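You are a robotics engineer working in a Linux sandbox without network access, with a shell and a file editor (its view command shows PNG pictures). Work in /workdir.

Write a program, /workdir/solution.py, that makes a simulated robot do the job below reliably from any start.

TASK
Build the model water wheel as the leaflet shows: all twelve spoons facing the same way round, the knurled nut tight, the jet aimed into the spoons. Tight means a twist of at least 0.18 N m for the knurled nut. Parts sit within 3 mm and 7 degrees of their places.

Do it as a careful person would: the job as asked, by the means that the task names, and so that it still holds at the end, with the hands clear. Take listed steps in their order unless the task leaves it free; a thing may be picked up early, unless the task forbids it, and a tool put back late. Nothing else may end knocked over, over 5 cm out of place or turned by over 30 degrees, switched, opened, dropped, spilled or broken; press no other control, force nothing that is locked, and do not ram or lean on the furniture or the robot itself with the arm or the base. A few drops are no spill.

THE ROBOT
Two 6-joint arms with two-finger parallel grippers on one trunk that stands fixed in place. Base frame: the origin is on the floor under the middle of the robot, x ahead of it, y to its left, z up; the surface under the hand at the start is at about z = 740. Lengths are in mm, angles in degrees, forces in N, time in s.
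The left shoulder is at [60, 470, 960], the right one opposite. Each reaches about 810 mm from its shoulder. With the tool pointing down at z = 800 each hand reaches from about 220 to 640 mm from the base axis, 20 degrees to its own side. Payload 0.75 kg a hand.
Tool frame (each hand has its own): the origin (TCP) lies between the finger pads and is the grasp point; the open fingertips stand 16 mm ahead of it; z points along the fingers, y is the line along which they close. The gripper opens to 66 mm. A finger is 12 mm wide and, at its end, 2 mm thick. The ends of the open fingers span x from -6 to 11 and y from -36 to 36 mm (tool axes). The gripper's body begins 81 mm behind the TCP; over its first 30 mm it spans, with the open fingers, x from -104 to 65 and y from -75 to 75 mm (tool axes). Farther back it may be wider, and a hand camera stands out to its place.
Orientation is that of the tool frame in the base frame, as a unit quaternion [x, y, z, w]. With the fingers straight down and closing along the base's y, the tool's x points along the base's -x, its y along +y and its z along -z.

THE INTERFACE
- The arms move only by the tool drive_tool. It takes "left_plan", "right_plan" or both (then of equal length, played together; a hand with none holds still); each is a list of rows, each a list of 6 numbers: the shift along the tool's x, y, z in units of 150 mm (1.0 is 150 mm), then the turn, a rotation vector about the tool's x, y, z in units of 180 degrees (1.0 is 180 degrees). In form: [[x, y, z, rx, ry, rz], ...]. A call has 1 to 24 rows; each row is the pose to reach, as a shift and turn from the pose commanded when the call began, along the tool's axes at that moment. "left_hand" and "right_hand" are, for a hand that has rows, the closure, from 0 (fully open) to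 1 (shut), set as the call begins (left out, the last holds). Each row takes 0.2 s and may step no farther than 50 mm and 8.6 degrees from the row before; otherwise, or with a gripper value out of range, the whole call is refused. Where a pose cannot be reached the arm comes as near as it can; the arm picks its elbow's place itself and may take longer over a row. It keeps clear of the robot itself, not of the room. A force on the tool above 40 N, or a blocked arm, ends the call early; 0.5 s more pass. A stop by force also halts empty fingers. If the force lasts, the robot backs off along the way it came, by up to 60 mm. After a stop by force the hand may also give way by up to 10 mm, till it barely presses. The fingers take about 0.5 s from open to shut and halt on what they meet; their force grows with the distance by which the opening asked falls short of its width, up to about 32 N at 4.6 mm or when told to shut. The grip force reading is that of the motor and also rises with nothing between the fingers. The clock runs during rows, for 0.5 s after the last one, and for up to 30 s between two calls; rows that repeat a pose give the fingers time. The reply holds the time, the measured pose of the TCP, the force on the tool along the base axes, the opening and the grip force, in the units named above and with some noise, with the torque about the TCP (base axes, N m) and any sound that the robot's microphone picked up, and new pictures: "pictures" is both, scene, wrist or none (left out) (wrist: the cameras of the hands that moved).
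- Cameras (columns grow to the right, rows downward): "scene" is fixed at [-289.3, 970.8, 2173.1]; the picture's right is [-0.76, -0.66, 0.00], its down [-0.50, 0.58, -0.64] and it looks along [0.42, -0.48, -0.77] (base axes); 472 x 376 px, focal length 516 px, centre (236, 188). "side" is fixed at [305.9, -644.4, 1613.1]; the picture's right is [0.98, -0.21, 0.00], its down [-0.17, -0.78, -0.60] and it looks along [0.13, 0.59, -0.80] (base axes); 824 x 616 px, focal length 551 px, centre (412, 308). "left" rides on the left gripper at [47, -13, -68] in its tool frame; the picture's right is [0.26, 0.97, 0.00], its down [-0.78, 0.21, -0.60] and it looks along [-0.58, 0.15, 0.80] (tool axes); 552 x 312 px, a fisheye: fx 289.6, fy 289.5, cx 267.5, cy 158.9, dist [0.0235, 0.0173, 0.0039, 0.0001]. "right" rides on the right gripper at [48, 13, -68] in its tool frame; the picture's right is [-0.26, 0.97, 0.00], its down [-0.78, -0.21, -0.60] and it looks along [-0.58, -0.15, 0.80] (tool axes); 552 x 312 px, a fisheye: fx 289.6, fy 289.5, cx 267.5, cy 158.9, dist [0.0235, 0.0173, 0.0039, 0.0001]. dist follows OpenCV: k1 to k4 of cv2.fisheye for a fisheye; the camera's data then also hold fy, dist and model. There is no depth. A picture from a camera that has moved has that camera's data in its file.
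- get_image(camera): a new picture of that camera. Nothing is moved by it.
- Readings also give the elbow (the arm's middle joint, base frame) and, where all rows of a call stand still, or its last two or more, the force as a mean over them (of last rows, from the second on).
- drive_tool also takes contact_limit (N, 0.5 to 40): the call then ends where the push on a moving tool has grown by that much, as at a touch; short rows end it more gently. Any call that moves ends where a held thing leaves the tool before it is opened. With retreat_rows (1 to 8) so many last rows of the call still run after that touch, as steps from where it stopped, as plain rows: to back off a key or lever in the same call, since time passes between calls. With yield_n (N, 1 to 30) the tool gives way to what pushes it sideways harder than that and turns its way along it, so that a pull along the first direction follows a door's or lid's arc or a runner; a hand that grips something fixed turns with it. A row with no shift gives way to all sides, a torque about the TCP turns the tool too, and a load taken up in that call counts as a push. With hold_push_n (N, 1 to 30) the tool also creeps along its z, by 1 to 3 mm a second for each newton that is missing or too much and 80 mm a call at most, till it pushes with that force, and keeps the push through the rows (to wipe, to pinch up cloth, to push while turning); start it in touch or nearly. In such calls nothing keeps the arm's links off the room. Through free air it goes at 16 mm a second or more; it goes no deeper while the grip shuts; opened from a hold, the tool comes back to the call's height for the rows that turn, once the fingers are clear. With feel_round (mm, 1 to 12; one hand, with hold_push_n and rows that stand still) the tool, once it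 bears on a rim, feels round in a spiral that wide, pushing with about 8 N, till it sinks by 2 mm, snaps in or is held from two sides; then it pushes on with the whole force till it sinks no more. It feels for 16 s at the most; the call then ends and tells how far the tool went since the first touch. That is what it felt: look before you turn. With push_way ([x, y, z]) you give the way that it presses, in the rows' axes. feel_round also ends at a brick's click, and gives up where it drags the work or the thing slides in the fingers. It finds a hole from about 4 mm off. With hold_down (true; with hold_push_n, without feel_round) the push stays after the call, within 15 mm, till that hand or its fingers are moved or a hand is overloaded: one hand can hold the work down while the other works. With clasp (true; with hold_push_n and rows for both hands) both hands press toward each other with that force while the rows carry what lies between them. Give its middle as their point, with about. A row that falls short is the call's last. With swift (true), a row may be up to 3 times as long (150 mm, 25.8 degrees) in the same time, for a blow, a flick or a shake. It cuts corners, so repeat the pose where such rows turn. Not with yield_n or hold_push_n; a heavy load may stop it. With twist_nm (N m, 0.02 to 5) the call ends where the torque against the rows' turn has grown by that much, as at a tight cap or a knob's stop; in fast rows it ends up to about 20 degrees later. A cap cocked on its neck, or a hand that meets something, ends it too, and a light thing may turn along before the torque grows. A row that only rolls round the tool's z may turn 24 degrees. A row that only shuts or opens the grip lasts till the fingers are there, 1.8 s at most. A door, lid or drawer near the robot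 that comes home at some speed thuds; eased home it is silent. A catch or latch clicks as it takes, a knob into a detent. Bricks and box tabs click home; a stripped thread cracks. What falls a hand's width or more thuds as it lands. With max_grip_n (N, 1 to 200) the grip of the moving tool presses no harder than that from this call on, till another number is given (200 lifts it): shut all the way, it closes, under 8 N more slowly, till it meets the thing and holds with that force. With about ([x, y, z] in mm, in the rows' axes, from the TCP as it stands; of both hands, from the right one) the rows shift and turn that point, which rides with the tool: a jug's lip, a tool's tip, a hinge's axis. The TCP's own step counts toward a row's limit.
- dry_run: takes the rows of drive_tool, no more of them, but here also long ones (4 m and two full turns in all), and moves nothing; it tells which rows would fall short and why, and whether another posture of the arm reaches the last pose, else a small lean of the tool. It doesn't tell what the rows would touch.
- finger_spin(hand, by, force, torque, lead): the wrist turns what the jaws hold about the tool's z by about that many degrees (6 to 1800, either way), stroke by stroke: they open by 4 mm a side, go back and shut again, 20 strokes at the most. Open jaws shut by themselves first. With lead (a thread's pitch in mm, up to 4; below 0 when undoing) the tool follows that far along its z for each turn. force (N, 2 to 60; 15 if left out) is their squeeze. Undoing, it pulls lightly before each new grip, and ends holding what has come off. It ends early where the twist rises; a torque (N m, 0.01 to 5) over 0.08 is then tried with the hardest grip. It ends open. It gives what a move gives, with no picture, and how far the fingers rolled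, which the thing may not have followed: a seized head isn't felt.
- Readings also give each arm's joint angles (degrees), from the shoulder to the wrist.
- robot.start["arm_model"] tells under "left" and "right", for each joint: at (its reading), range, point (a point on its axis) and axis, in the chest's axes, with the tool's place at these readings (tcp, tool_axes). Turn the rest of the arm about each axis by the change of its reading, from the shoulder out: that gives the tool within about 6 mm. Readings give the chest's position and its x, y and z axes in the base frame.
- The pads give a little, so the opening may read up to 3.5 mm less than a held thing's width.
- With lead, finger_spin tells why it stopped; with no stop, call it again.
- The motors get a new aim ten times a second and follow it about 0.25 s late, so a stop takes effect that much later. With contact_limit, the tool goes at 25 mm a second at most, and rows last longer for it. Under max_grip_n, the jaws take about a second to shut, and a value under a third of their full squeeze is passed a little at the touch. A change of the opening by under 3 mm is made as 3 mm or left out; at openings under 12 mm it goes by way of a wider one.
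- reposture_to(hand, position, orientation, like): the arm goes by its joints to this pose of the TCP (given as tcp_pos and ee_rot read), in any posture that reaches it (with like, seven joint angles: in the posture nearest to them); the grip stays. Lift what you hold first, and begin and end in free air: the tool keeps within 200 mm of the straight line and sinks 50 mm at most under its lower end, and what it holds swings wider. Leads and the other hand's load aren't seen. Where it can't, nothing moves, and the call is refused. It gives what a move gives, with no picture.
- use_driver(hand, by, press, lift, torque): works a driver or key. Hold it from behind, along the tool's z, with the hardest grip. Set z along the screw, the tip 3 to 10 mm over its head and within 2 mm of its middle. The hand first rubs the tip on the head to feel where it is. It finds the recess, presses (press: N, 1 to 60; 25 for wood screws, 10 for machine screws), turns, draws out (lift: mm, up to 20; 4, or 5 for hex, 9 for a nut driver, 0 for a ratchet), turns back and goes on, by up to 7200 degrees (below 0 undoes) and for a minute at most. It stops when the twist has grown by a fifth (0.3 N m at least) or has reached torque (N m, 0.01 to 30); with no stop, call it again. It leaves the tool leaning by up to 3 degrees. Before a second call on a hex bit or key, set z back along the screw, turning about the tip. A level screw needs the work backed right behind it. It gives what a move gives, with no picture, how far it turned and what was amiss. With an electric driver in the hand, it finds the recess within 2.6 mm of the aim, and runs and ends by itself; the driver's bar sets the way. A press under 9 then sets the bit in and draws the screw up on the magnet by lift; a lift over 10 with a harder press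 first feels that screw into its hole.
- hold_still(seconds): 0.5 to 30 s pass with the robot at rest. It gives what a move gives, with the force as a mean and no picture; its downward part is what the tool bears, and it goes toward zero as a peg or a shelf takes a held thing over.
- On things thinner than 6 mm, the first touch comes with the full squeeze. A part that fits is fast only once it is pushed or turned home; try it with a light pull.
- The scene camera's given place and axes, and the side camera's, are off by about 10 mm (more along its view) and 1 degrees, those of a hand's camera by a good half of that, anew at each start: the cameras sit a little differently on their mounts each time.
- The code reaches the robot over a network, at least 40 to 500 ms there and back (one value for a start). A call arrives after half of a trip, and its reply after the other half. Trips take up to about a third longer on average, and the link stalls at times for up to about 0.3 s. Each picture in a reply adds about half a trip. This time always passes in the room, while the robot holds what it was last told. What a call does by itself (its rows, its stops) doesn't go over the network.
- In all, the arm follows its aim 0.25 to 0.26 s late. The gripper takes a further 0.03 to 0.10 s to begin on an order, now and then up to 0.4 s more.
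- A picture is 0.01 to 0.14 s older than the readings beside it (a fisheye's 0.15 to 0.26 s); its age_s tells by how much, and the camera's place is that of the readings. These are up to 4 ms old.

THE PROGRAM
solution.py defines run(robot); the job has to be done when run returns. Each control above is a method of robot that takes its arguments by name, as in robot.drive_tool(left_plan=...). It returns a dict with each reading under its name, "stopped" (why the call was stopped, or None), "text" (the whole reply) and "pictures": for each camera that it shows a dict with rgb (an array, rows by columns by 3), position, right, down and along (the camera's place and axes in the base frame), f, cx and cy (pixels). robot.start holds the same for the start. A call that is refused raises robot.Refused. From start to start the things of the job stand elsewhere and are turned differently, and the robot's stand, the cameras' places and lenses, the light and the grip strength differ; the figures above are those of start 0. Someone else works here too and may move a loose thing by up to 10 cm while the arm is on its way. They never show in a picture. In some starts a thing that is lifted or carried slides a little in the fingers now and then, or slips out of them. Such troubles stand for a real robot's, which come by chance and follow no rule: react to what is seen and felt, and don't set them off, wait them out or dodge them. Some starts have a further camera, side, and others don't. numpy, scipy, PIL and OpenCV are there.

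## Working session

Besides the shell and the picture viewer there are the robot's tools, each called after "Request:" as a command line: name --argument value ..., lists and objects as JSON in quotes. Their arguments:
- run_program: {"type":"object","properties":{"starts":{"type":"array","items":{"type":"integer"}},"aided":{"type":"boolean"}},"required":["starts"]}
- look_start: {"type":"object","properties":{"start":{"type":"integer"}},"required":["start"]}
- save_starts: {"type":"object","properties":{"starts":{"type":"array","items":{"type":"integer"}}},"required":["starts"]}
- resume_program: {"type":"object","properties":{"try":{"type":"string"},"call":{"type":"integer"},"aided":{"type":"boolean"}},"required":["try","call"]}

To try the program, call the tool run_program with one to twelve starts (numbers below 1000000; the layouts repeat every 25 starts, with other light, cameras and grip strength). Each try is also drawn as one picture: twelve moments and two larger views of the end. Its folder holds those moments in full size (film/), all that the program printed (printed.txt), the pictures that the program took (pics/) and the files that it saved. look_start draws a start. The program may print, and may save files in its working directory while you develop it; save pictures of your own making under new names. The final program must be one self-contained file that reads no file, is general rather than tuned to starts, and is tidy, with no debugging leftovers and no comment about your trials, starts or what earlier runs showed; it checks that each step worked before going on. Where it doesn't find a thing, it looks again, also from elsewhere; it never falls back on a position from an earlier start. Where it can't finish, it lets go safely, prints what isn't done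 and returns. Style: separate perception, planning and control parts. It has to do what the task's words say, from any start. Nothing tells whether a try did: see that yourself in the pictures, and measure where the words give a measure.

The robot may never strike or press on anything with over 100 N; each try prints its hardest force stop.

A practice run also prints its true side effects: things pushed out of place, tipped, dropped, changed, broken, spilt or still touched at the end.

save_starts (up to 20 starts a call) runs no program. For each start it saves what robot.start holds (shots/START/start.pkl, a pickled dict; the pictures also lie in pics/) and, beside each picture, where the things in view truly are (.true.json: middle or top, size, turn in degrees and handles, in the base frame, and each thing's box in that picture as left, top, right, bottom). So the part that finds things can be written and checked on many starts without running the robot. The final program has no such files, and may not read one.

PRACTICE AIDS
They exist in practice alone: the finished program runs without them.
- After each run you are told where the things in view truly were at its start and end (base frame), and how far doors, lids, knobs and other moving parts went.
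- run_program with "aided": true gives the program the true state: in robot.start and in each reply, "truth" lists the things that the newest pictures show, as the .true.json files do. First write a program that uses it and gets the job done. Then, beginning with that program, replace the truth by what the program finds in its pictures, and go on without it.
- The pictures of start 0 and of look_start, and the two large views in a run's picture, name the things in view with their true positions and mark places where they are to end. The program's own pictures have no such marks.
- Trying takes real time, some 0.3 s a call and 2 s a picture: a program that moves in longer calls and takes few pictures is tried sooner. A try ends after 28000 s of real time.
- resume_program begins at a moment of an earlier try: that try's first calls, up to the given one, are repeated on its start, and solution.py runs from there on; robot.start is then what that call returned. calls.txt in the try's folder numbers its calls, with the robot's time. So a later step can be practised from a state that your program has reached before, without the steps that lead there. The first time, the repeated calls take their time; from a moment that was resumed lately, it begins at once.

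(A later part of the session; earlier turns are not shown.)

Request:
run_program --starts '[0,1,3,5,7,8,11,16,20,22]' --aided true

```text
start 0: the program ran to its end; ended at 2570 s after 970 calls; force stops 0; side effects: none; picture: runs/023_start0/film.png
truly, at the start (base frame, mm): wheel stand middle [515.0, 10.0, 793.0], turned -90.0 degrees; brass spoon middle [385.0, 480.0, 746.0], turned 57.0 degrees; brass spoon middle [360.0, 387.0, 753.0], turned -176.0 degrees; brass spoon middle [640.0, 447.0, 753.0], turned -52.0 degrees; brass spoon middle [473.0, 161.0, 745.0], turned -5.0 degrees; brass spoon middle [314.0, 449.0, 746.0], turned 99.0 degrees; brass spoon middle [471.0, 332.0, 756.0], turned -85.0 degrees; brass spoon middle [581.0, 443.0, 753.0], turned -76.0 degrees; brass spoon middle [552.0, 370.0, 764.0], turned 0.0 degrees; brass spoon middle [552.0, 330.0, 764.0], turned 0.0 degrees; brass spoon middle [499.0, 422.0, 755.0], turned -91.0 degrees; brass spoon middle [552.0, 250.0, 764.0], turned 0.0 degrees; brass spoon middle [324.0, 285.0, 746.0], turned 127.0 degrees; thrust washer middle [407.0, -337.0, 754.0], turned -170.0 degrees; wooden hub middle [565.0, -225.0, 784.0], turned -90.0 degrees; cover plate middle [412.0, -207.0, 758.0], turned -90.0 degrees
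truly, at the end (base frame, mm): wheel stand middle [516.0, 9.0, 793.0], turned -90.0 degrees; brass spoon middle [471.0, 67.0, 796.0], turned 128.0 degrees; brass spoon middle [444.0, -1.0, 796.0], turned -173.0 degrees; brass spoon middle [544.0, 77.0, 796.0], turned 67.0 degrees; brass spoon middle [528.0, -63.0, 796.0], turned -80.0 degrees; brass spoon middle [449.0, 36.0, 796.0], turned 157.0 degrees; brass spoon middle [573.0, 54.0, 796.0], turned 38.0 degrees; brass spoon middle [584.0, -18.0, 796.0], turned -22.0 degrees; brass spoon middle [459.0, -36.0, 796.0], turned -143.0 degrees; brass spoon middle [489.0, -58.0, 796.0], turned -113.0 degrees; brass spoon middle [588.0, 20.0, 796.0], turned 8.0 degrees; brass spoon middle [561.0, -48.0, 796.0], turned -52.0 degrees; brass spoon middle [506.0, 81.0, 796.0], turned 98.0 degrees; thrust washer middle [516.0, 10.0, 778.0], turned -40.0 degrees; wooden hub middle [516.0, 9.0, 816.0], turned 38.0 degrees; cover plate middle [516.0, 10.0, 812.0], turned -24.0 degrees
fit spoon 6: the spoon does not go into its place
fit spoon 12: the spoon has slid in the hand
fit spoon 12: the right hand cannot make out the spoon
fit spoon 12: the right hand cannot make out the spoon

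start 1: the program ran to its end; ended at 3447 s after 1157 calls; force stops 10, the hardest at 49 N; side effects: none; picture: runs/023_start1/film.png
truly, at the start (base frame, mm): wheel stand middle [520.0, -23.0, 793.0], turned 90.0 degrees; brass spoon middle [524.0, 409.0, 746.0], turned 12.0 degrees; brass spoon middle [422.0, 320.0, 764.0], turned 0.0 degrees; brass spoon middle [422.0, 280.0, 764.0], turned 0.0 degrees; brass spoon middle [422.0, 240.0, 764.0], turned 0.0 degrees; brass spoon middle [397.0, 399.0, 750.0], turned -176.0 degrees; brass spoon middle [442.0, 182.0, 756.0], turned 2.0 degrees; brass spoon middle [612.0, 385.0, 758.0], turned 80.0 degrees; brass spoon middle [552.0, 320.0, 764.0], turned 0.0 degrees; brass spoon middle [460.0, 432.0, 746.0], turned -92.0 degrees; brass spoon middle [342.0, 158.0, 746.0], turned 92.0 degrees; brass spoon middle [326.0, 281.0, 746.0], turned 123.0 degrees; brass spoon middle [546.0, 222.0, 758.0], turned 1.0 degrees; thrust washer middle [476.0, -421.0, 754.0], turned 9.0 degrees; wooden hub middle [570.0, -295.0, 784.0], turned -90.0 degrees; cover plate middle [417.0, -278.0, 758.0], turned -90.0 degrees
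truly, at the end (base frame, mm): wheel stand middle [512.0, -26.0, 793.0], turned 90.0 degrees; brass spoon middle [541.0, -93.0, 796.0], turned -68.0 degrees; brass spoon middle [555.0, 33.0, 796.0], turned 55.0 degrees; brass spoon middle [519.0, 47.0, 796.0], turned 86.0 degrees; brass spoon middle [453.0, 17.0, 796.0], turned 144.0 degrees; brass spoon middle [584.0, -34.0, 796.0], turned -7.0 degrees; brass spoon middle [440.0, -18.0, 796.0], turned 174.0 degrees; brass spoon middle [469.0, -85.0, 796.0], turned -127.0 degrees; brass spoon middle [482.0, 41.0, 796.0], turned 114.0 degrees; brass spoon middle [446.0, -55.0, 796.0], turned -157.0 degrees; brass spoon middle [571.0, -69.0, 796.0], turned -37.0 degrees; brass spoon middle [504.0, -98.0, 796.0], turned -97.0 degrees; brass spoon middle [579.0, 3.0, 796.0], turned 23.0 degrees; thrust washer middle [513.0, -26.0, 778.0], turned -16.0 degrees; wooden hub middle [512.0, -26.0, 816.0], turned -157.0 degrees; cover plate middle [512.0, -26.0, 812.0], turned -22.0 degrees
heck the spoons: the spoon is not where it was
fit the nut: the nut is not where it was
fit the nut: the nut has slid in the hand
tighten the nut: the right arm was stopped: stopped in row 7 (right hand): the held thing left the tool; the commanded pose is now the measured one
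tighten the nut: the right arm was stopped: stopped in row 6 (right hand): the held thing left the tool; the commanded pose is now the measured one
fit the nozzle: the right arm was stopped: stopped in row 15 (right hand): the force on the tool passed its limit at 43 N (the readings are from after the stop); the commanded pose is now the measured one
fit the nozzle: the right arm was stopped: stopped in row 15 (right hand): the force on the tool passed its limit at 45 N (the readings are from after the stop); the commanded pose is now the measured one
fit the nozzle: the right arm was stopped: stopped in row 15 (right hand): the force on the tool passed its limit at 45 N (the readings are from after the stop); the commanded pose is now the measured one
fit the nozzle: the right arm was stopped: stopped in row 15 (right hand): the force on the tool passed its limit at 44 N (the readings are from after the stop); the commanded pose is now the measured one
fit the nozzle: the right arm was stopped: stopped in row 14 (right hand): the force on the tool passed its limit at 45 N (the readings are from after the stop); the commanded pose is now the measured one
fit the nozzle: the right arm was stopped: stopped in row 15 (right hand): the force on the tool passed its limit at 44 N (the readings are from after the stop); the commanded pose is now the measured one
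fit the nozzle: the right arm was stopped: stopped in row 14 (right hand): the force on the tool passed its limit at 42 N (the readings are from after the stop); the commanded pose is now the measured one
fit the nozzle: the right arm was stopped: stopped in row 14 (right hand): the force on the tool passed its limit at 40 N (the readings are from after the stop); the commanded pose is now the measured one
fit the nozzle: the right arm was stopped: stopped in row 14 (right hand): the force on the tool passed its limit at 40 N (the readings are from after the stop); the commanded pose is now the measured one
fit the nozzle: the right arm was stopped: stopped in row 15 (right hand): the force on the tool passed its limit at 49 N (the readings are from after the stop); the commanded pose is now the measured one
NOT DONE fit the nozzle

start 3: the program ran to its end; ended at 2482 s after 902 calls; force stops 0; side effects: none; picture: runs/023_start3/film.png
truly, at the start (base frame, mm): wheel stand middle [491.0, -34.0, 793.0], turned -91.0 degrees; brass spoon middle [312.0, 431.0, 746.0], turned -61.0 degrees; brass spoon middle [372.0, 320.0, 764.0], turned 0.0 degrees; brass spoon middle [270.0, 256.0, 746.0], turned 103.0 degrees; brass spoon middle [372.0, 240.0, 764.0], turned 0.0 degrees; brass spoon middle [372.0, 200.0, 764.0], turned 0.0 degrees; brass spoon middle [372.0, 143.0, 756.0], turned 39.0 degrees; brass spoon middle [502.0, 360.0, 764.0], turned 0.0 degrees; brass spoon middle [502.0, 320.0, 764.0], turned 0.0 degrees; brass spoon middle [502.0, 280.0, 764.0], turned 0.0 degrees; brass spoon middle [481.0, 420.0, 746.0], turned 11.0 degrees; brass spoon middle [464.0, 189.0, 759.0], turned -18.0 degrees; brass spoon middle [384.0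, 402.0, 746.0], turned 172.0 degrees; thrust washer middle [291.0, -374.0, 754.0], turned -169.0 degrees; wooden hub middle [509.0, -286.0, 784.0], turned -94.0 degrees; cover plate middle [357.0, -259.0, 758.0], turned -94.0 degrees
truly, at the end (base frame, mm): wheel stand middle [399.0, -27.0, 793.0], turned -90.0 degrees; brass spoon middle [328.0, -12.0, 796.0], turned 168.0 degrees; brass spoon middle [468.0, -5.0, 796.0], turned 17.0 degrees; brass spoon middle [413.0, 45.0, 796.0], turned 80.0 degrees; brass spoon middle [453.0, -76.0, 796.0], turned -43.0 degrees; brass spoon middle [350.0, -81.0, 796.0], turned -133.0 degrees; brass spoon middle [345.0, 21.0, 796.0], turned 137.0 degrees; brass spoon middle [383.0, -98.0, 796.0], turned -103.0 degrees; brass spoon middle [470.0, -42.0, 796.0], turned -13.0 degrees; brass spoon middle [421.0, -97.0, 796.0], turned -73.0 degrees; brass spoon middle [448.0, 27.0, 796.0], turned 47.0 degrees; brass spoon middle [329.0, -49.0, 796.0], turned -163.0 degrees; brass spoon middle [377.0, 42.0, 796.0], turned 107.0 degrees; thrust washer middle [399.0, -27.0, 778.0], turned 24.0 degrees; wooden hub middle [399.0, -27.0, 816.0], turned 78.0 degrees; cover plate middle [399.0, -27.0, 812.0], turned 46.0 degrees
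fit the washer: the stand is not where it was
fit spoon 2: the spoon does not go into its place
fit spoon 2: the spoon does not go into its place
fit spoon 6: the spoon does not go into its place
fit spoon 9: something is in the way of the right hand
fit spoon 11: the spoon lies otherwise than it seemed
fit spoon 11: the spoon has to be taken anew

start 5: the program ran to its end; ended at 2754 s after 917 calls; force stops 0; side effects: none; picture: runs/023_start5/film.png
truly, at the start (base frame, mm): wheel stand middle [465.0, -40.0, 793.0], turned -90.0 degrees; brass spoon middle [292.0, 379.0, 753.0], turned -98.0 degrees; brass spoon middle [353.0, 305.0, 764.0], turned 9.0 degrees; brass spoon middle [359.0, 266.0, 764.0], turned 9.0 degrees; brass spoon middle [282.0, 261.0, 750.0], turned -73.0 degrees; brass spoon middle [371.0, 187.0, 764.0], turned 9.0 degrees; brass spoon middle [385.0, 115.0, 752.0], turned -150.0 degrees; brass spoon middle [363.0, 389.0, 753.0], turned -49.0 degrees; brass spoon middle [424.0, 175.0, 756.0], turned 91.0 degrees; brass spoon middle [518.0, 203.0, 756.0], turned -67.0 degrees; brass spoon middle [545.0, 405.0, 753.0], turned -59.0 degrees; brass spoon middle [431.0, 398.0, 751.0], turned 39.0 degrees; brass spoon middle [285.0, 111.0, 746.0], turned 112.0 degrees; thrust washer middle [402.0, -491.0, 744.0], turned -174.0 degrees; wooden hub middle [520.0, -295.0, 784.0], turned -90.0 degrees; cover plate middle [367.0, -278.0, 758.0], turned -90.0 degrees
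truly, at the end (base frame, mm): wheel stand middle [466.0, -40.0, 793.0], turned -90.0 degrees; brass spoon middle [493.0, -108.0, 796.0], turned -70.0 degrees; brass spoon middle [398.0, -68.0, 796.0], turned -160.0 degrees; brass spoon middle [421.0, -98.0, 796.0], turned -130.0 degrees; brass spoon middle [408.0, 4.0, 796.0], turned 140.0 degrees; brass spoon middle [394.0, -31.0, 796.0], turned 170.0 degrees; brass spoon middle [473.0, 32.0, 796.0], turned 85.0 degrees; brass spoon middle [456.0, -113.0, 796.0], turned -100.0 degrees; brass spoon middle [438.0, 27.0, 796.0], turned 110.0 degrees; brass spoon middle [511.0, 17.0, 796.0], turned 50.0 degrees; brass spoon middle [538.0, -51.0, 796.0], turned -10.0 degrees; brass spoon middle [524.0, -86.0, 796.0], turned -40.0 degrees; brass spoon middle [534.0, -13.0, 796.0], turned 20.0 degrees; thrust washer middle [466.0, -41.0, 778.0], turned 128.0 degrees; wooden hub middle [466.0, -41.0, 816.0], turned -7.0 degrees; cover plate middle [466.0, -41.0, 812.0], turned 35.0 degrees
fit spoon 1: the left arm was stopped: stopped in row 9 (left hand): the held thing left the tool; the commanded pose is now the measured one
fit spoon 4: the left arm was stopped: stopped in row 14 (left hand): the held thing left the tool; the commanded pose is now the measured one
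fit spoon 9: the left hand did not get hold
fit spoon 10: the spoon has slid in the hand
fit spoon 10: the spoon has slid in the hand
fit spoon 11: the spoon is not where it was
fit spoon 12: the spoon has slid in the hand

start 7: the program ran to its end; ended at 3228 s after 1232 calls; force stops 0; side effects: none; picture: runs/023_start7/film.png
truly, at the start (base frame, mm): wheel stand middle [467.0, -48.0, 793.0], turned -87.0 degrees; brass spoon middle [371.0, 361.0, 764.0], turned 2.0 degrees; brass spoon middle [372.0, 320.0, 764.0], turned 0.0 degrees; brass spoon middle [417.0, 325.0, 756.0], turned 87.0 degrees; brass spoon middle [415.0, 260.0, 756.0], turned -34.0 degrees; brass spoon middle [372.0, 200.0, 764.0], turned 0.0 degrees; brass spoon middle [372.0, 160.0, 764.0], turned 0.0 degrees; brass spoon middle [506.0, 372.0, 764.0], turned 57.0 degrees; brass spoon middle [364.0, 402.0, 746.0], turned 173.0 degrees; brass spoon middle [309.0, 331.0, 754.0], turned -61.0 degrees; brass spoon middle [502.0, 240.0, 764.0], turned 0.0 degrees; brass spoon middle [502.0, 200.0, 764.0], turned 0.0 degrees; brass spoon middle [311.0, 225.0, 754.0], turned 165.0 degrees; thrust washer middle [303.0, -376.0, 753.0], turned -153.0 degrees; wooden hub middle [520.0, -295.0, 784.0], turned -90.0 degrees; cover plate middle [367.0, -278.0, 758.0], turned -90.0 degrees
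truly, at the end (base frame, mm): wheel stand middle [429.0, -63.0, 793.0], turned -85.0 degrees; brass spoon middle [375.0, -16.0, 796.0], turned 138.0 degrees; brass spoon middle [441.0, 9.0, 796.0], turned 83.0 degrees; brass spoon middle [416.0, -135.0, 796.0], turned -103.0 degrees; brass spoon middle [502.0, -77.0, 796.0], turned -13.0 degrees; brass spoon middle [358.0, -50.0, 796.0], turned 168.0 degrees; brass spoon middle [383.0, -119.0, 796.0], turned -132.0 degrees; brass spoon middle [403.0, 5.0, 796.0], turned 112.0 degrees; brass spoon middle [364.0, 402.0, 746.0], turned 173.0 degrees; brass spoon middle [408.0, 474.0, 746.0], turned 70.0 degrees; brass spoon middle [485.0, -111.0, 796.0], turned -43.0 degrees; brass spoon middle [454.0, -132.0, 796.0], turned -73.0 degrees; brass spoon middle [499.0, -39.0, 796.0], turned 18.0 degrees; thrust washer middle [430.0, -63.0, 778.0], turned -17.0 degrees; wooden hub middle [430.0, -63.0, 816.0], turned -70.0 degrees; cover plate middle [431.0, -63.0, 812.0], turned 29.0 degrees
fit spoon 11: the spoon does not go into its place
fit spoon 11: the spoon does not go into its place
fit spoon 11: the spoon does not go into its place
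fit spoon 11: the spoon does not go into its place
fit spoon 11: the spoon does not go into its place
fit spoon 11: the spoon does not go into its place
fit spoon 11: the right arm was stopped: stopped in row 6 (right hand): the held thing left the tool; the commanded pose is now the measured one
fit spoon 11: the spoon has slid in the hand
fit spoon 11: the spoon does not go into its place
fit spoon 11: the spoon is not where it was
NOT DONE fit spoon 11
tighten the nut: the right arm was stopped: stopped in row 7 (right hand): the held thing left the tool; the commanded pose is now the measured one
tighten the nut: the right arm was stopped: stopped in row 4 (right hand): the held thing left the tool; the commanded pose is now the measured one
tighten the nut: the hub is not where it was
tighten the nut: something is in the way of the left hand
tighten the nut: something is in the way of the left hand
tighten the nut: something is in the way of the left hand
tighten the nut: the left arm finds no free way
tighten the nut: something is in the way of the left hand
fit the nozzle: the nozzle does not go into its place

start 8: the program ran to its end; ended at 2969 s after 987 calls; force stops 0; side effects: sw spoon3 on the floor; picture: runs/023_start8/film.png
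truly, at the start (base frame, mm): wheel stand middle [414.0, -86.0, 793.0], turned -96.0 degrees; brass spoon middle [322.0, 310.0, 764.0], turned 0.0 degrees; brass spoon middle [322.0, 270.0, 764.0], turned 0.0 degrees; brass spoon middle [322.0, 230.0, 764.0], turned 0.0 degrees; brass spoon middle [422.0, 381.0, 746.0], turned 4.0 degrees; brass spoon middle [243.0, 208.0, 746.0], turned -97.0 degrees; brass spoon middle [322.0, 110.0, 764.0], turned 0.0 degrees; brass spoon middle [452.0, 310.0, 764.0], turned 0.0 degrees; brass spoon middle [282.0, 392.0, 746.0], turned 37.0 degrees; brass spoon middle [452.0, 230.0, 764.0], turned 0.0 degrees; brass spoon middle [452.0, 190.0, 764.0], turned 0.0 degrees; brass spoon middle [452.0, 150.0, 764.0], turned 0.0 degrees; brass spoon middle [452.0, 110.0, 764.0], turned 0.0 degrees; thrust washer middle [289.0, -542.0, 744.0], turned 169.0 degrees; wooden hub middle [470.0, -345.0, 784.0], turned -90.0 degrees; cover plate middle [317.0, -328.0, 758.0], turned -90.0 degrees
truly, at the end (base frame, mm): wheel stand middle [416.0, -84.0, 793.0], turned -96.0 degrees; brass spoon middle [427.0, -377.0, 756.0], turned 28.0 degrees; brass spoon middle [430.0, 454.0, 746.0], turned -149.0 degrees; brass spoon middle [348.0, -56.0, 796.0], turned 157.0 degrees; brass spoon middle [547.0, 715.0, 6.0], turned 94.0 degrees; brass spoon middle [243.0, 208.0, 746.0], turned -97.0 degrees; brass spoon middle [373.0, -25.0, 795.0], turned 124.0 degrees; brass spoon middle [405.0, -12.0, 795.0], turned 99.0 degrees; brass spoon middle [282.0, 392.0, 746.0], turned 37.0 degrees; brass spoon middle [475.0, -41.0, 796.0], turned 34.0 degrees; brass spoon middle [444.0, -17.0, 796.0], turned 66.0 degrees; brass spoon middle [343.0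, -92.0, 796.0], turned -175.0 degrees; brass spoon middle [327.0, 493.0, 746.0], turned 8.0 degrees; thrust washer middle [416.0, -84.0, 778.0], turned -150.0 degrees; wooden hub middle [416.0, -84.0, 817.0], turned -23.0 degrees; cover plate middle [416.0, -84.0, 812.0], turned 69.0 degrees
fit the hub: the hub is not in its place
fit spoon 6: the spoon does not go into its place
fit spoon 6: the hub is not where it was
fit spoon 6: the hub is not where it was
fit spoon 6: the spoon is not in its place
fit spoon 6: the spoon does not go into its place
fit spoon 6: the spoon has to be taken anew
fit spoon 6: the spoon is not where it was
fit spoon 7: the spoon does not go into its place
fit spoon 7: the spoon does not go into its place
fit spoon 7: the spoon does not go into its place
fit spoon 7: the spoon is not where it was
fit spoon 7: the spoon does not go into its place
fit spoon 7: the spoon does not go into its place
fit spoon 7: the spoon does not go into its place
fit spoon 7: the spoon does not go into its place
fit spoon 7: the spoon does not go into its place
fit spoon 7: the spoon does not go into its place
NOT DONE fit spoon 7

start 11: the program ran to its end; ended at 3405 s after 1198 calls; force stops 0; side effects: none; picture: runs/023_start11/film.png
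truly, at the start (base frame, mm): wheel stand middle [525.0, 3.0, 793.0], turned -90.0 degrees; brass spoon middle [422.0, 410.0, 764.0], turned 0.0 degrees; brass spoon middle [422.0, 370.0, 764.0], turned 0.0 degrees; brass spoon middle [420.0, 330.0, 764.0], turned -2.0 degrees; brass spoon middle [313.0, 304.0, 746.0], turned 110.0 degrees; brass spoon middle [421.0, 192.0, 756.0], turned 47.0 degrees; brass spoon middle [343.0, 197.0, 746.0], turned -97.0 degrees; brass spoon middle [564.0, 458.0, 746.0], turned -167.0 degrees; brass spoon middle [451.0, 456.0, 745.0], turned -175.0 degrees; brass spoon middle [549.0, 365.0, 764.0], turned -65.0 degrees; brass spoon middle [552.0, 290.0, 764.0], turned 0.0 degrees; brass spoon middle [552.0, 250.0, 764.0], turned 0.0 degrees; brass spoon middle [470.0, 312.0, 756.0], turned 91.0 degrees; thrust washer middle [461.0, -440.0, 744.0], turned 107.0 degrees; wooden hub middle [566.0, -229.0, 784.0], turned -90.0 degrees; cover plate middle [413.0, -211.0, 758.0], turned -90.0 degrees
truly, at the end (base frame, mm): wheel stand middle [534.0, 18.0, 793.0], turned -90.0 degrees; brass spoon middle [520.0, -53.0, 796.0], turned -103.0 degrees; brass spoon middle [487.0, -38.0, 796.0], turned -131.0 degrees; brass spoon middle [466.0, -7.0, 796.0], turned -160.0 degrees; brass spoon middle [581.0, 74.0, 796.0], turned 49.0 degrees; brass spoon middle [545.0, 91.0, 796.0], turned 82.0 degrees; brass spoon middle [462.0, 30.0, 796.0], turned 170.0 degrees; brass spoon middle [508.0, 87.0, 796.0], turned 110.0 degrees; brass spoon middle [478.0, 65.0, 796.0], turned 140.0 degrees; brass spoon middle [606.0, 5.0, 796.0], turned -13.0 degrees; brass spoon middle [558.0, -50.0, 796.0], turned -73.0 degrees; brass spoon middle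 [589.0, -29.0, 796.0], turned -43.0 degrees; brass spoon middle [603.0, 43.0, 796.0], turned 19.0 degrees; thrust washer middle [534.0, 18.0, 778.0], turned 158.0 degrees; wooden hub middle [534.0, 18.0, 816.0], turned 20.0 degrees; cover plate middle [534.0, 18.0, 812.0], turned -11.0 degrees
fit spoon 9: the spoon has slid in the hand
fit spoon 9: the right hand cannot make out the spoon
fit spoon 9: the right hand cannot make out the spoon
fit spoon 9: the left hand did not get hold
fit spoon 12: something is in the way of the left hand
fit spoon 12: something is in the way of the left hand
fit spoon 12: the left arm finds no free way
fit spoon 12: the spoon does not go into its place
fit spoon 12: the spoon does not go into its place
fit spoon 12: the spoon does not go into its place
fit spoon 12: the spoon is not where it was
tighten the nut: the right arm was stopped: stopped in row 4 (right hand): the held thing left the tool; the commanded pose is now the measured one
tighten the nut: something is in the way of the left hand
fit the nozzle: the hands cannot get at the nozzle
fit the nozzle: the hands cannot get at the nozzle
fit the nozzle: the hands cannot get at the nozzle
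fit the nozzle: the hands cannot get at the nozzle
fit the nozzle: the hands cannot get at the nozzle
fit the nozzle: the hands cannot get at the nozzle
fit the nozzle: the hands cannot get at the nozzle
fit the nozzle: the hands cannot get at the nozzle
fit the nozzle: the hands cannot get at the nozzle
fit the nozzle: the hands cannot get at the nozzle
NOT DONE fit the nozzle

start 16: the program ran to its end; ended at 3632 s after 1282 calls; force stops 0; side effects: none; picture: runs/023_start16/film.png
truly, at the start (base frame, mm): wheel stand middle [473.0, -74.0, 793.0], turned -179.0 degrees; brass spoon middle [324.0, 433.0, 746.0], turned -95.0 degrees; brass spoon middle [391.0, 429.0, 746.0], turned 49.0 degrees; brass spoon middle [415.0, 250.0, 756.0], turned 88.0 degrees; brass spoon middle [340.0, 212.0, 761.0], turned -168.0 degrees; brass spoon middle [412.0, 113.0, 746.0], turned -169.0 degrees; brass spoon middle [294.0, 409.0, 746.0], turned -98.0 degrees; brass spoon middle [512.0, 394.0, 757.0], turned 111.0 degrees; brass spoon middle [545.0, 383.0, 753.0], turned 91.0 degrees; brass spoon middle [502.0, 280.0, 764.0], turned 0.0 degrees; brass spoon middle [502.0, 240.0, 764.0], turned 0.0 degrees; brass spoon middle [502.0, 200.0, 764.0], turned 0.0 degrees; brass spoon middle [316.0, 136.0, 753.0], turned -88.0 degrees; thrust washer middle [374.0, -408.0, 754.0], turned 0.0 degrees; wooden hub middle [518.0, -304.0, 784.0], turned -91.0 degrees; cover plate middle [365.0, -285.0, 758.0], turned -91.0 degrees
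truly, at the end (base frame, mm): wheel stand middle [433.0, -61.0, 793.0], turned -177.0 degrees; brass spoon middle [383.0, -8.0, 796.0], turned 134.0 degrees; brass spoon middle [416.0, 10.0, 795.0], turned 105.0 degrees; brass spoon middle [485.0, -10.0, 796.0], turned 44.0 degrees; brass spoon middle [429.0, 465.0, 746.0], turned 35.0 degrees; brass spoon middle [513.0, 468.0, 746.0], turned -77.0 degrees; brass spoon middle [414.0, -131.0, 796.0], turned -106.0 degrees; brass spoon middle [452.0, -131.0, 796.0], turned -75.0 degrees; brass spoon middle [451.0, 10.0, 796.0], turned 77.0 degrees; brass spoon middle [504.0, -80.0, 796.0], turned -16.0 degrees; brass spoon middle [485.0, -112.0, 796.0], turned -46.0 degrees; brass spoon middle [504.0, -43.0, 796.0], turned 14.0 degrees; brass spoon middle [316.0, 136.0, 753.0], turned -88.0 degrees; thrust washer middle [434.0, -61.0, 778.0], turned 113.0 degrees; wooden hub middle [434.0, -61.0, 816.0], turned 164.0 degrees; cover plate middle [434.0, -61.0, 812.0], turned 43.0 degrees
fit spoon 5: the spoon has slid in the hand
fit spoon 5: the spoon has slid in the hand
fit spoon 5: the spoon has slid in the hand
fit spoon 5: the spoon has slid in the hand
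fit spoon 6: the spoon has slid in the hand
fit spoon 7: the spoon does not go into its place
fit spoon 7: the spoon is not in its place
fit spoon 7: the spoon is not where it was
fit spoon 7: the spoon has slid in the hand
fit spoon 8: the spoon has to be taken anew
fit spoon 8: the right hand cannot make out the spoon
fit spoon 8: the right hand cannot make out the spoon
fit spoon 9: the spoon does not go into its place
fit spoon 9: the spoon does not go into its place
fit spoon 9: the spoon does not go into its place
fit spoon 9: the spoon has slid in the hand
fit spoon 9: the spoon does not go into its place
fit spoon 9: the spoon does not go into its place
fit spoon 9: the spoon lies otherwise than it seemed
fit spoon 9: the hub is not where it was
fit spoon 9: the spoon does not go into its place
fit spoon 9: the spoon has slid in the hand
NOT DONE fit spoon 9
fit the nozzle: the left arm cannot reach that
fit the nozzle: the left arm cannot reach that
fit the nozzle: the nozzle does not go into its place
fit the nozzle: the nozzle is not where it was
fit the nozzle: the left hand did not get hold
fit the nozzle: the nozzle is not where it was
fit the nozzle: the hands cannot get at the nozzle
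fit the nozzle: the hands cannot get at the nozzle
fit the nozzle: the hands cannot get at the nozzle
fit the nozzle: the hands cannot get at the nozzle
NOT DONE fit the nozzle

start 20: the program ran to its end; ended at 2485 s after 897 calls; force stops 0; side effects: none; picture: runs/023_start20/film.png
truly, at the start (base frame, mm): wheel stand middle [460.0, 0.0, 793.0], turned -93.0 degrees; brass spoon middle [346.0, 471.0, 746.0], turned -144.0 degrees; brass spoon middle [405.0, 475.0, 746.0], turned 48.0 degrees; brass spoon middle [391.0, 388.0, 756.0], turned 70.0 degrees; brass spoon middle [394.0, 301.0, 761.0], turned 173.0 degrees; brass spoon middle [372.0, 250.0, 764.0], turned 0.0 degrees; brass spoon middle [285.0, 263.0, 745.0], turned -94.0 degrees; brass spoon middle [403.0, 187.0, 753.0], turned -91.0 degrees; brass spoon middle [299.0, 358.0, 752.0], turned -121.0 degrees; brass spoon middle [502.0, 330.0, 764.0], turned 0.0 degrees; brass spoon middle [502.0, 290.0, 764.0], turned 0.0 degrees; brass spoon middle [481.0, 458.0, 751.0], turned 92.0 degrees; brass spoon middle [502.0, 210.0, 764.0], turned 0.0 degrees; thrust washer middle [381.0, -353.0, 754.0], turned 2.0 degrees; wooden hub middle [518.0, -240.0, 784.0], turned -90.0 degrees; cover plate middle [365.0, -223.0, 758.0], turned -90.0 degrees
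truly, at the end (base frame, mm): wheel stand middle [461.0, 4.0, 793.0], turned -93.0 degrees; brass spoon middle [389.0, 15.0, 796.0], turned 171.0 degrees; brass spoon middle [434.0, 72.0, 796.0], turned 112.0 degrees; brass spoon middle [506.0, 61.0, 796.0], turned 51.0 degrees; brass spoon middle [470.0, 77.0, 796.0], turned 84.0 degrees; brass spoon middle [517.0, -41.0, 796.0], turned -39.0 degrees; brass spoon middle [393.0, -23.0, 796.0], turned -159.0 degrees; brass spoon middle [404.0, 50.0, 796.0], turned 142.0 degrees; brass spoon middle [488.0, -63.0, 796.0], turned -69.0 degrees; brass spoon middle [450.0, -68.0, 796.0], turned -99.0 degrees; brass spoon middle [415.0, -53.0, 796.0], turned -129.0 degrees; brass spoon middle [533.0, -7.0, 796.0], turned -10.0 degrees; brass spoon middle [528.0, 31.0, 796.0], turned 21.0 degrees; thrust washer middle [461.0, 4.0, 778.0], turned -156.0 degrees; wooden hub middle [461.0, 4.0, 816.0], turned 142.0 degrees; cover plate middle [461.0, 5.0, 812.0], turned 38.0 degrees
fit spoon 8: the spoon is not where it was
fit spoon 10: the right hand cannot make out the spoon
fit spoon 10: the right hand cannot make out the spoon
fit spoon 10: the right hand cannot make out the spoon

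start 22: the program ran to its end; ended at 2720 s after 938 calls; force stops 0; side effects: none; picture: runs/023_start22/film.png
truly, at the start (base frame, mm): wheel stand middle [523.0, -116.0, 793.0], turned 180.0 degrees; brass spoon middle [634.0, 352.0, 746.0], turned 6.0 degrees; brass spoon middle [422.0, 270.0, 764.0], turned 0.0 degrees; brass spoon middle [310.0, 203.0, 746.0], turned 112.0 degrees; brass spoon middle [422.0, 190.0, 764.0], turned 0.0 degrees; brass spoon middle [422.0, 150.0, 764.0], turned 0.0 degrees; brass spoon middle [511.0, 101.0, 759.0], turned -79.0 degrees; brass spoon middle [541.0, 356.0, 746.0], turned -7.0 degrees; brass spoon middle [552.0, 270.0, 764.0], turned 0.0 degrees; brass spoon middle [552.0, 230.0, 764.0], turned 0.0 degrees; brass spoon middle [555.0, 101.0, 764.0], turned -62.0 degrees; brass spoon middle [368.0, 380.0, 746.0], turned -82.0 degrees; brass spoon middle [430.0, 351.0, 751.0], turned 100.0 degrees; thrust washer middle [359.0, -422.0, 754.0], turned 146.0 degrees; wooden hub middle [570.0, -345.0, 784.0], turned -90.0 degrees; cover plate middle [417.0, -328.0, 758.0], turned -90.0 degrees
truly, at the end (base frame, mm): wheel stand middle [486.0, -130.0, 793.0], turned -179.0 degrees; brass spoon middle [504.0, -200.0, 796.0], turned -76.0 degrees; brass spoon middle [537.0, -182.0, 796.0], turned -46.0 degrees; brass spoon middle [465.0, -60.0, 796.0], turned 107.0 degrees; brass spoon middle [556.0, -149.0, 796.0], turned -15.0 degrees; brass spoon middle [556.0, -111.0, 796.0], turned 14.0 degrees; brass spoon middle [434.0, -181.0, 796.0], turned -135.0 degrees; brass spoon middle [415.0, -149.0, 796.0], turned -166.0 degrees; brass spoon middle [504.0, -60.0, 796.0], turned 74.0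 degrees; brass spoon middle [537.0, -79.0, 796.0], turned 44.0 degrees; brass spoon middle [467.0, -200.0, 796.0], turned -105.0 degrees; brass spoon middle [415.0, -111.0, 796.0], turned 164.0 degrees; brass spoon middle [434.0, -79.0, 796.0], turned 135.0 degrees; thrust washer middle [486.0, -129.0, 778.0], turned 158.0 degrees; wooden hub middle [485.0, -130.0, 816.0], turned 135.0 degrees; cover plate middle [485.0, -130.0, 812.0], turned 13.0 degrees
fit the washer: the washer has slid in the hand
fit spoon 5: the spoon has slid in the hand
fit spoon 10: the spoon is not where it was
fit spoon 12: something is in the way of the left hand
fit spoon 12: something is in the way of the left hand
fit spoon 12: something is in the way of the left hand
fit spoon 12: something is in the way of the left hand
fit spoon 12: something is in the way of the left hand
fit the nozzle: the nozzle has slid in the hand
```

```bash
cd /workdir; wc -l src/*.py; ls runs | tail -30
```

```text
   140 src/10_base.py
   237 src/20_shapes.py
    91 src/30_kit.py
   106 src/35_robot.py
   114 src/38_scene.py
   229 src/40_view.py
   261 src/50_find.py
   127 src/55_calibrate.py
    93 src/58_check.py
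    97 src/60_space.py
    98 src/62_grips.py
   294 src/64_plan.py
   150 src/70_arm.py
   235 src/75_crew.py
   300 src/80_job.py
  2572 total
017_start7
018_start7
019_start7
020_start7
021_start13
021_start14
021_start15
021_start16
021_start17
021_start18
021_start19
021_start20
021_start21
021_start22
021_start23
021_start24
022_start18
022_start2
022_start4
022_start6
023_start0
023_start1
023_start11
023_start16
023_start20
023_start22
023_start3
023_start5
023_start7
023_start8
```

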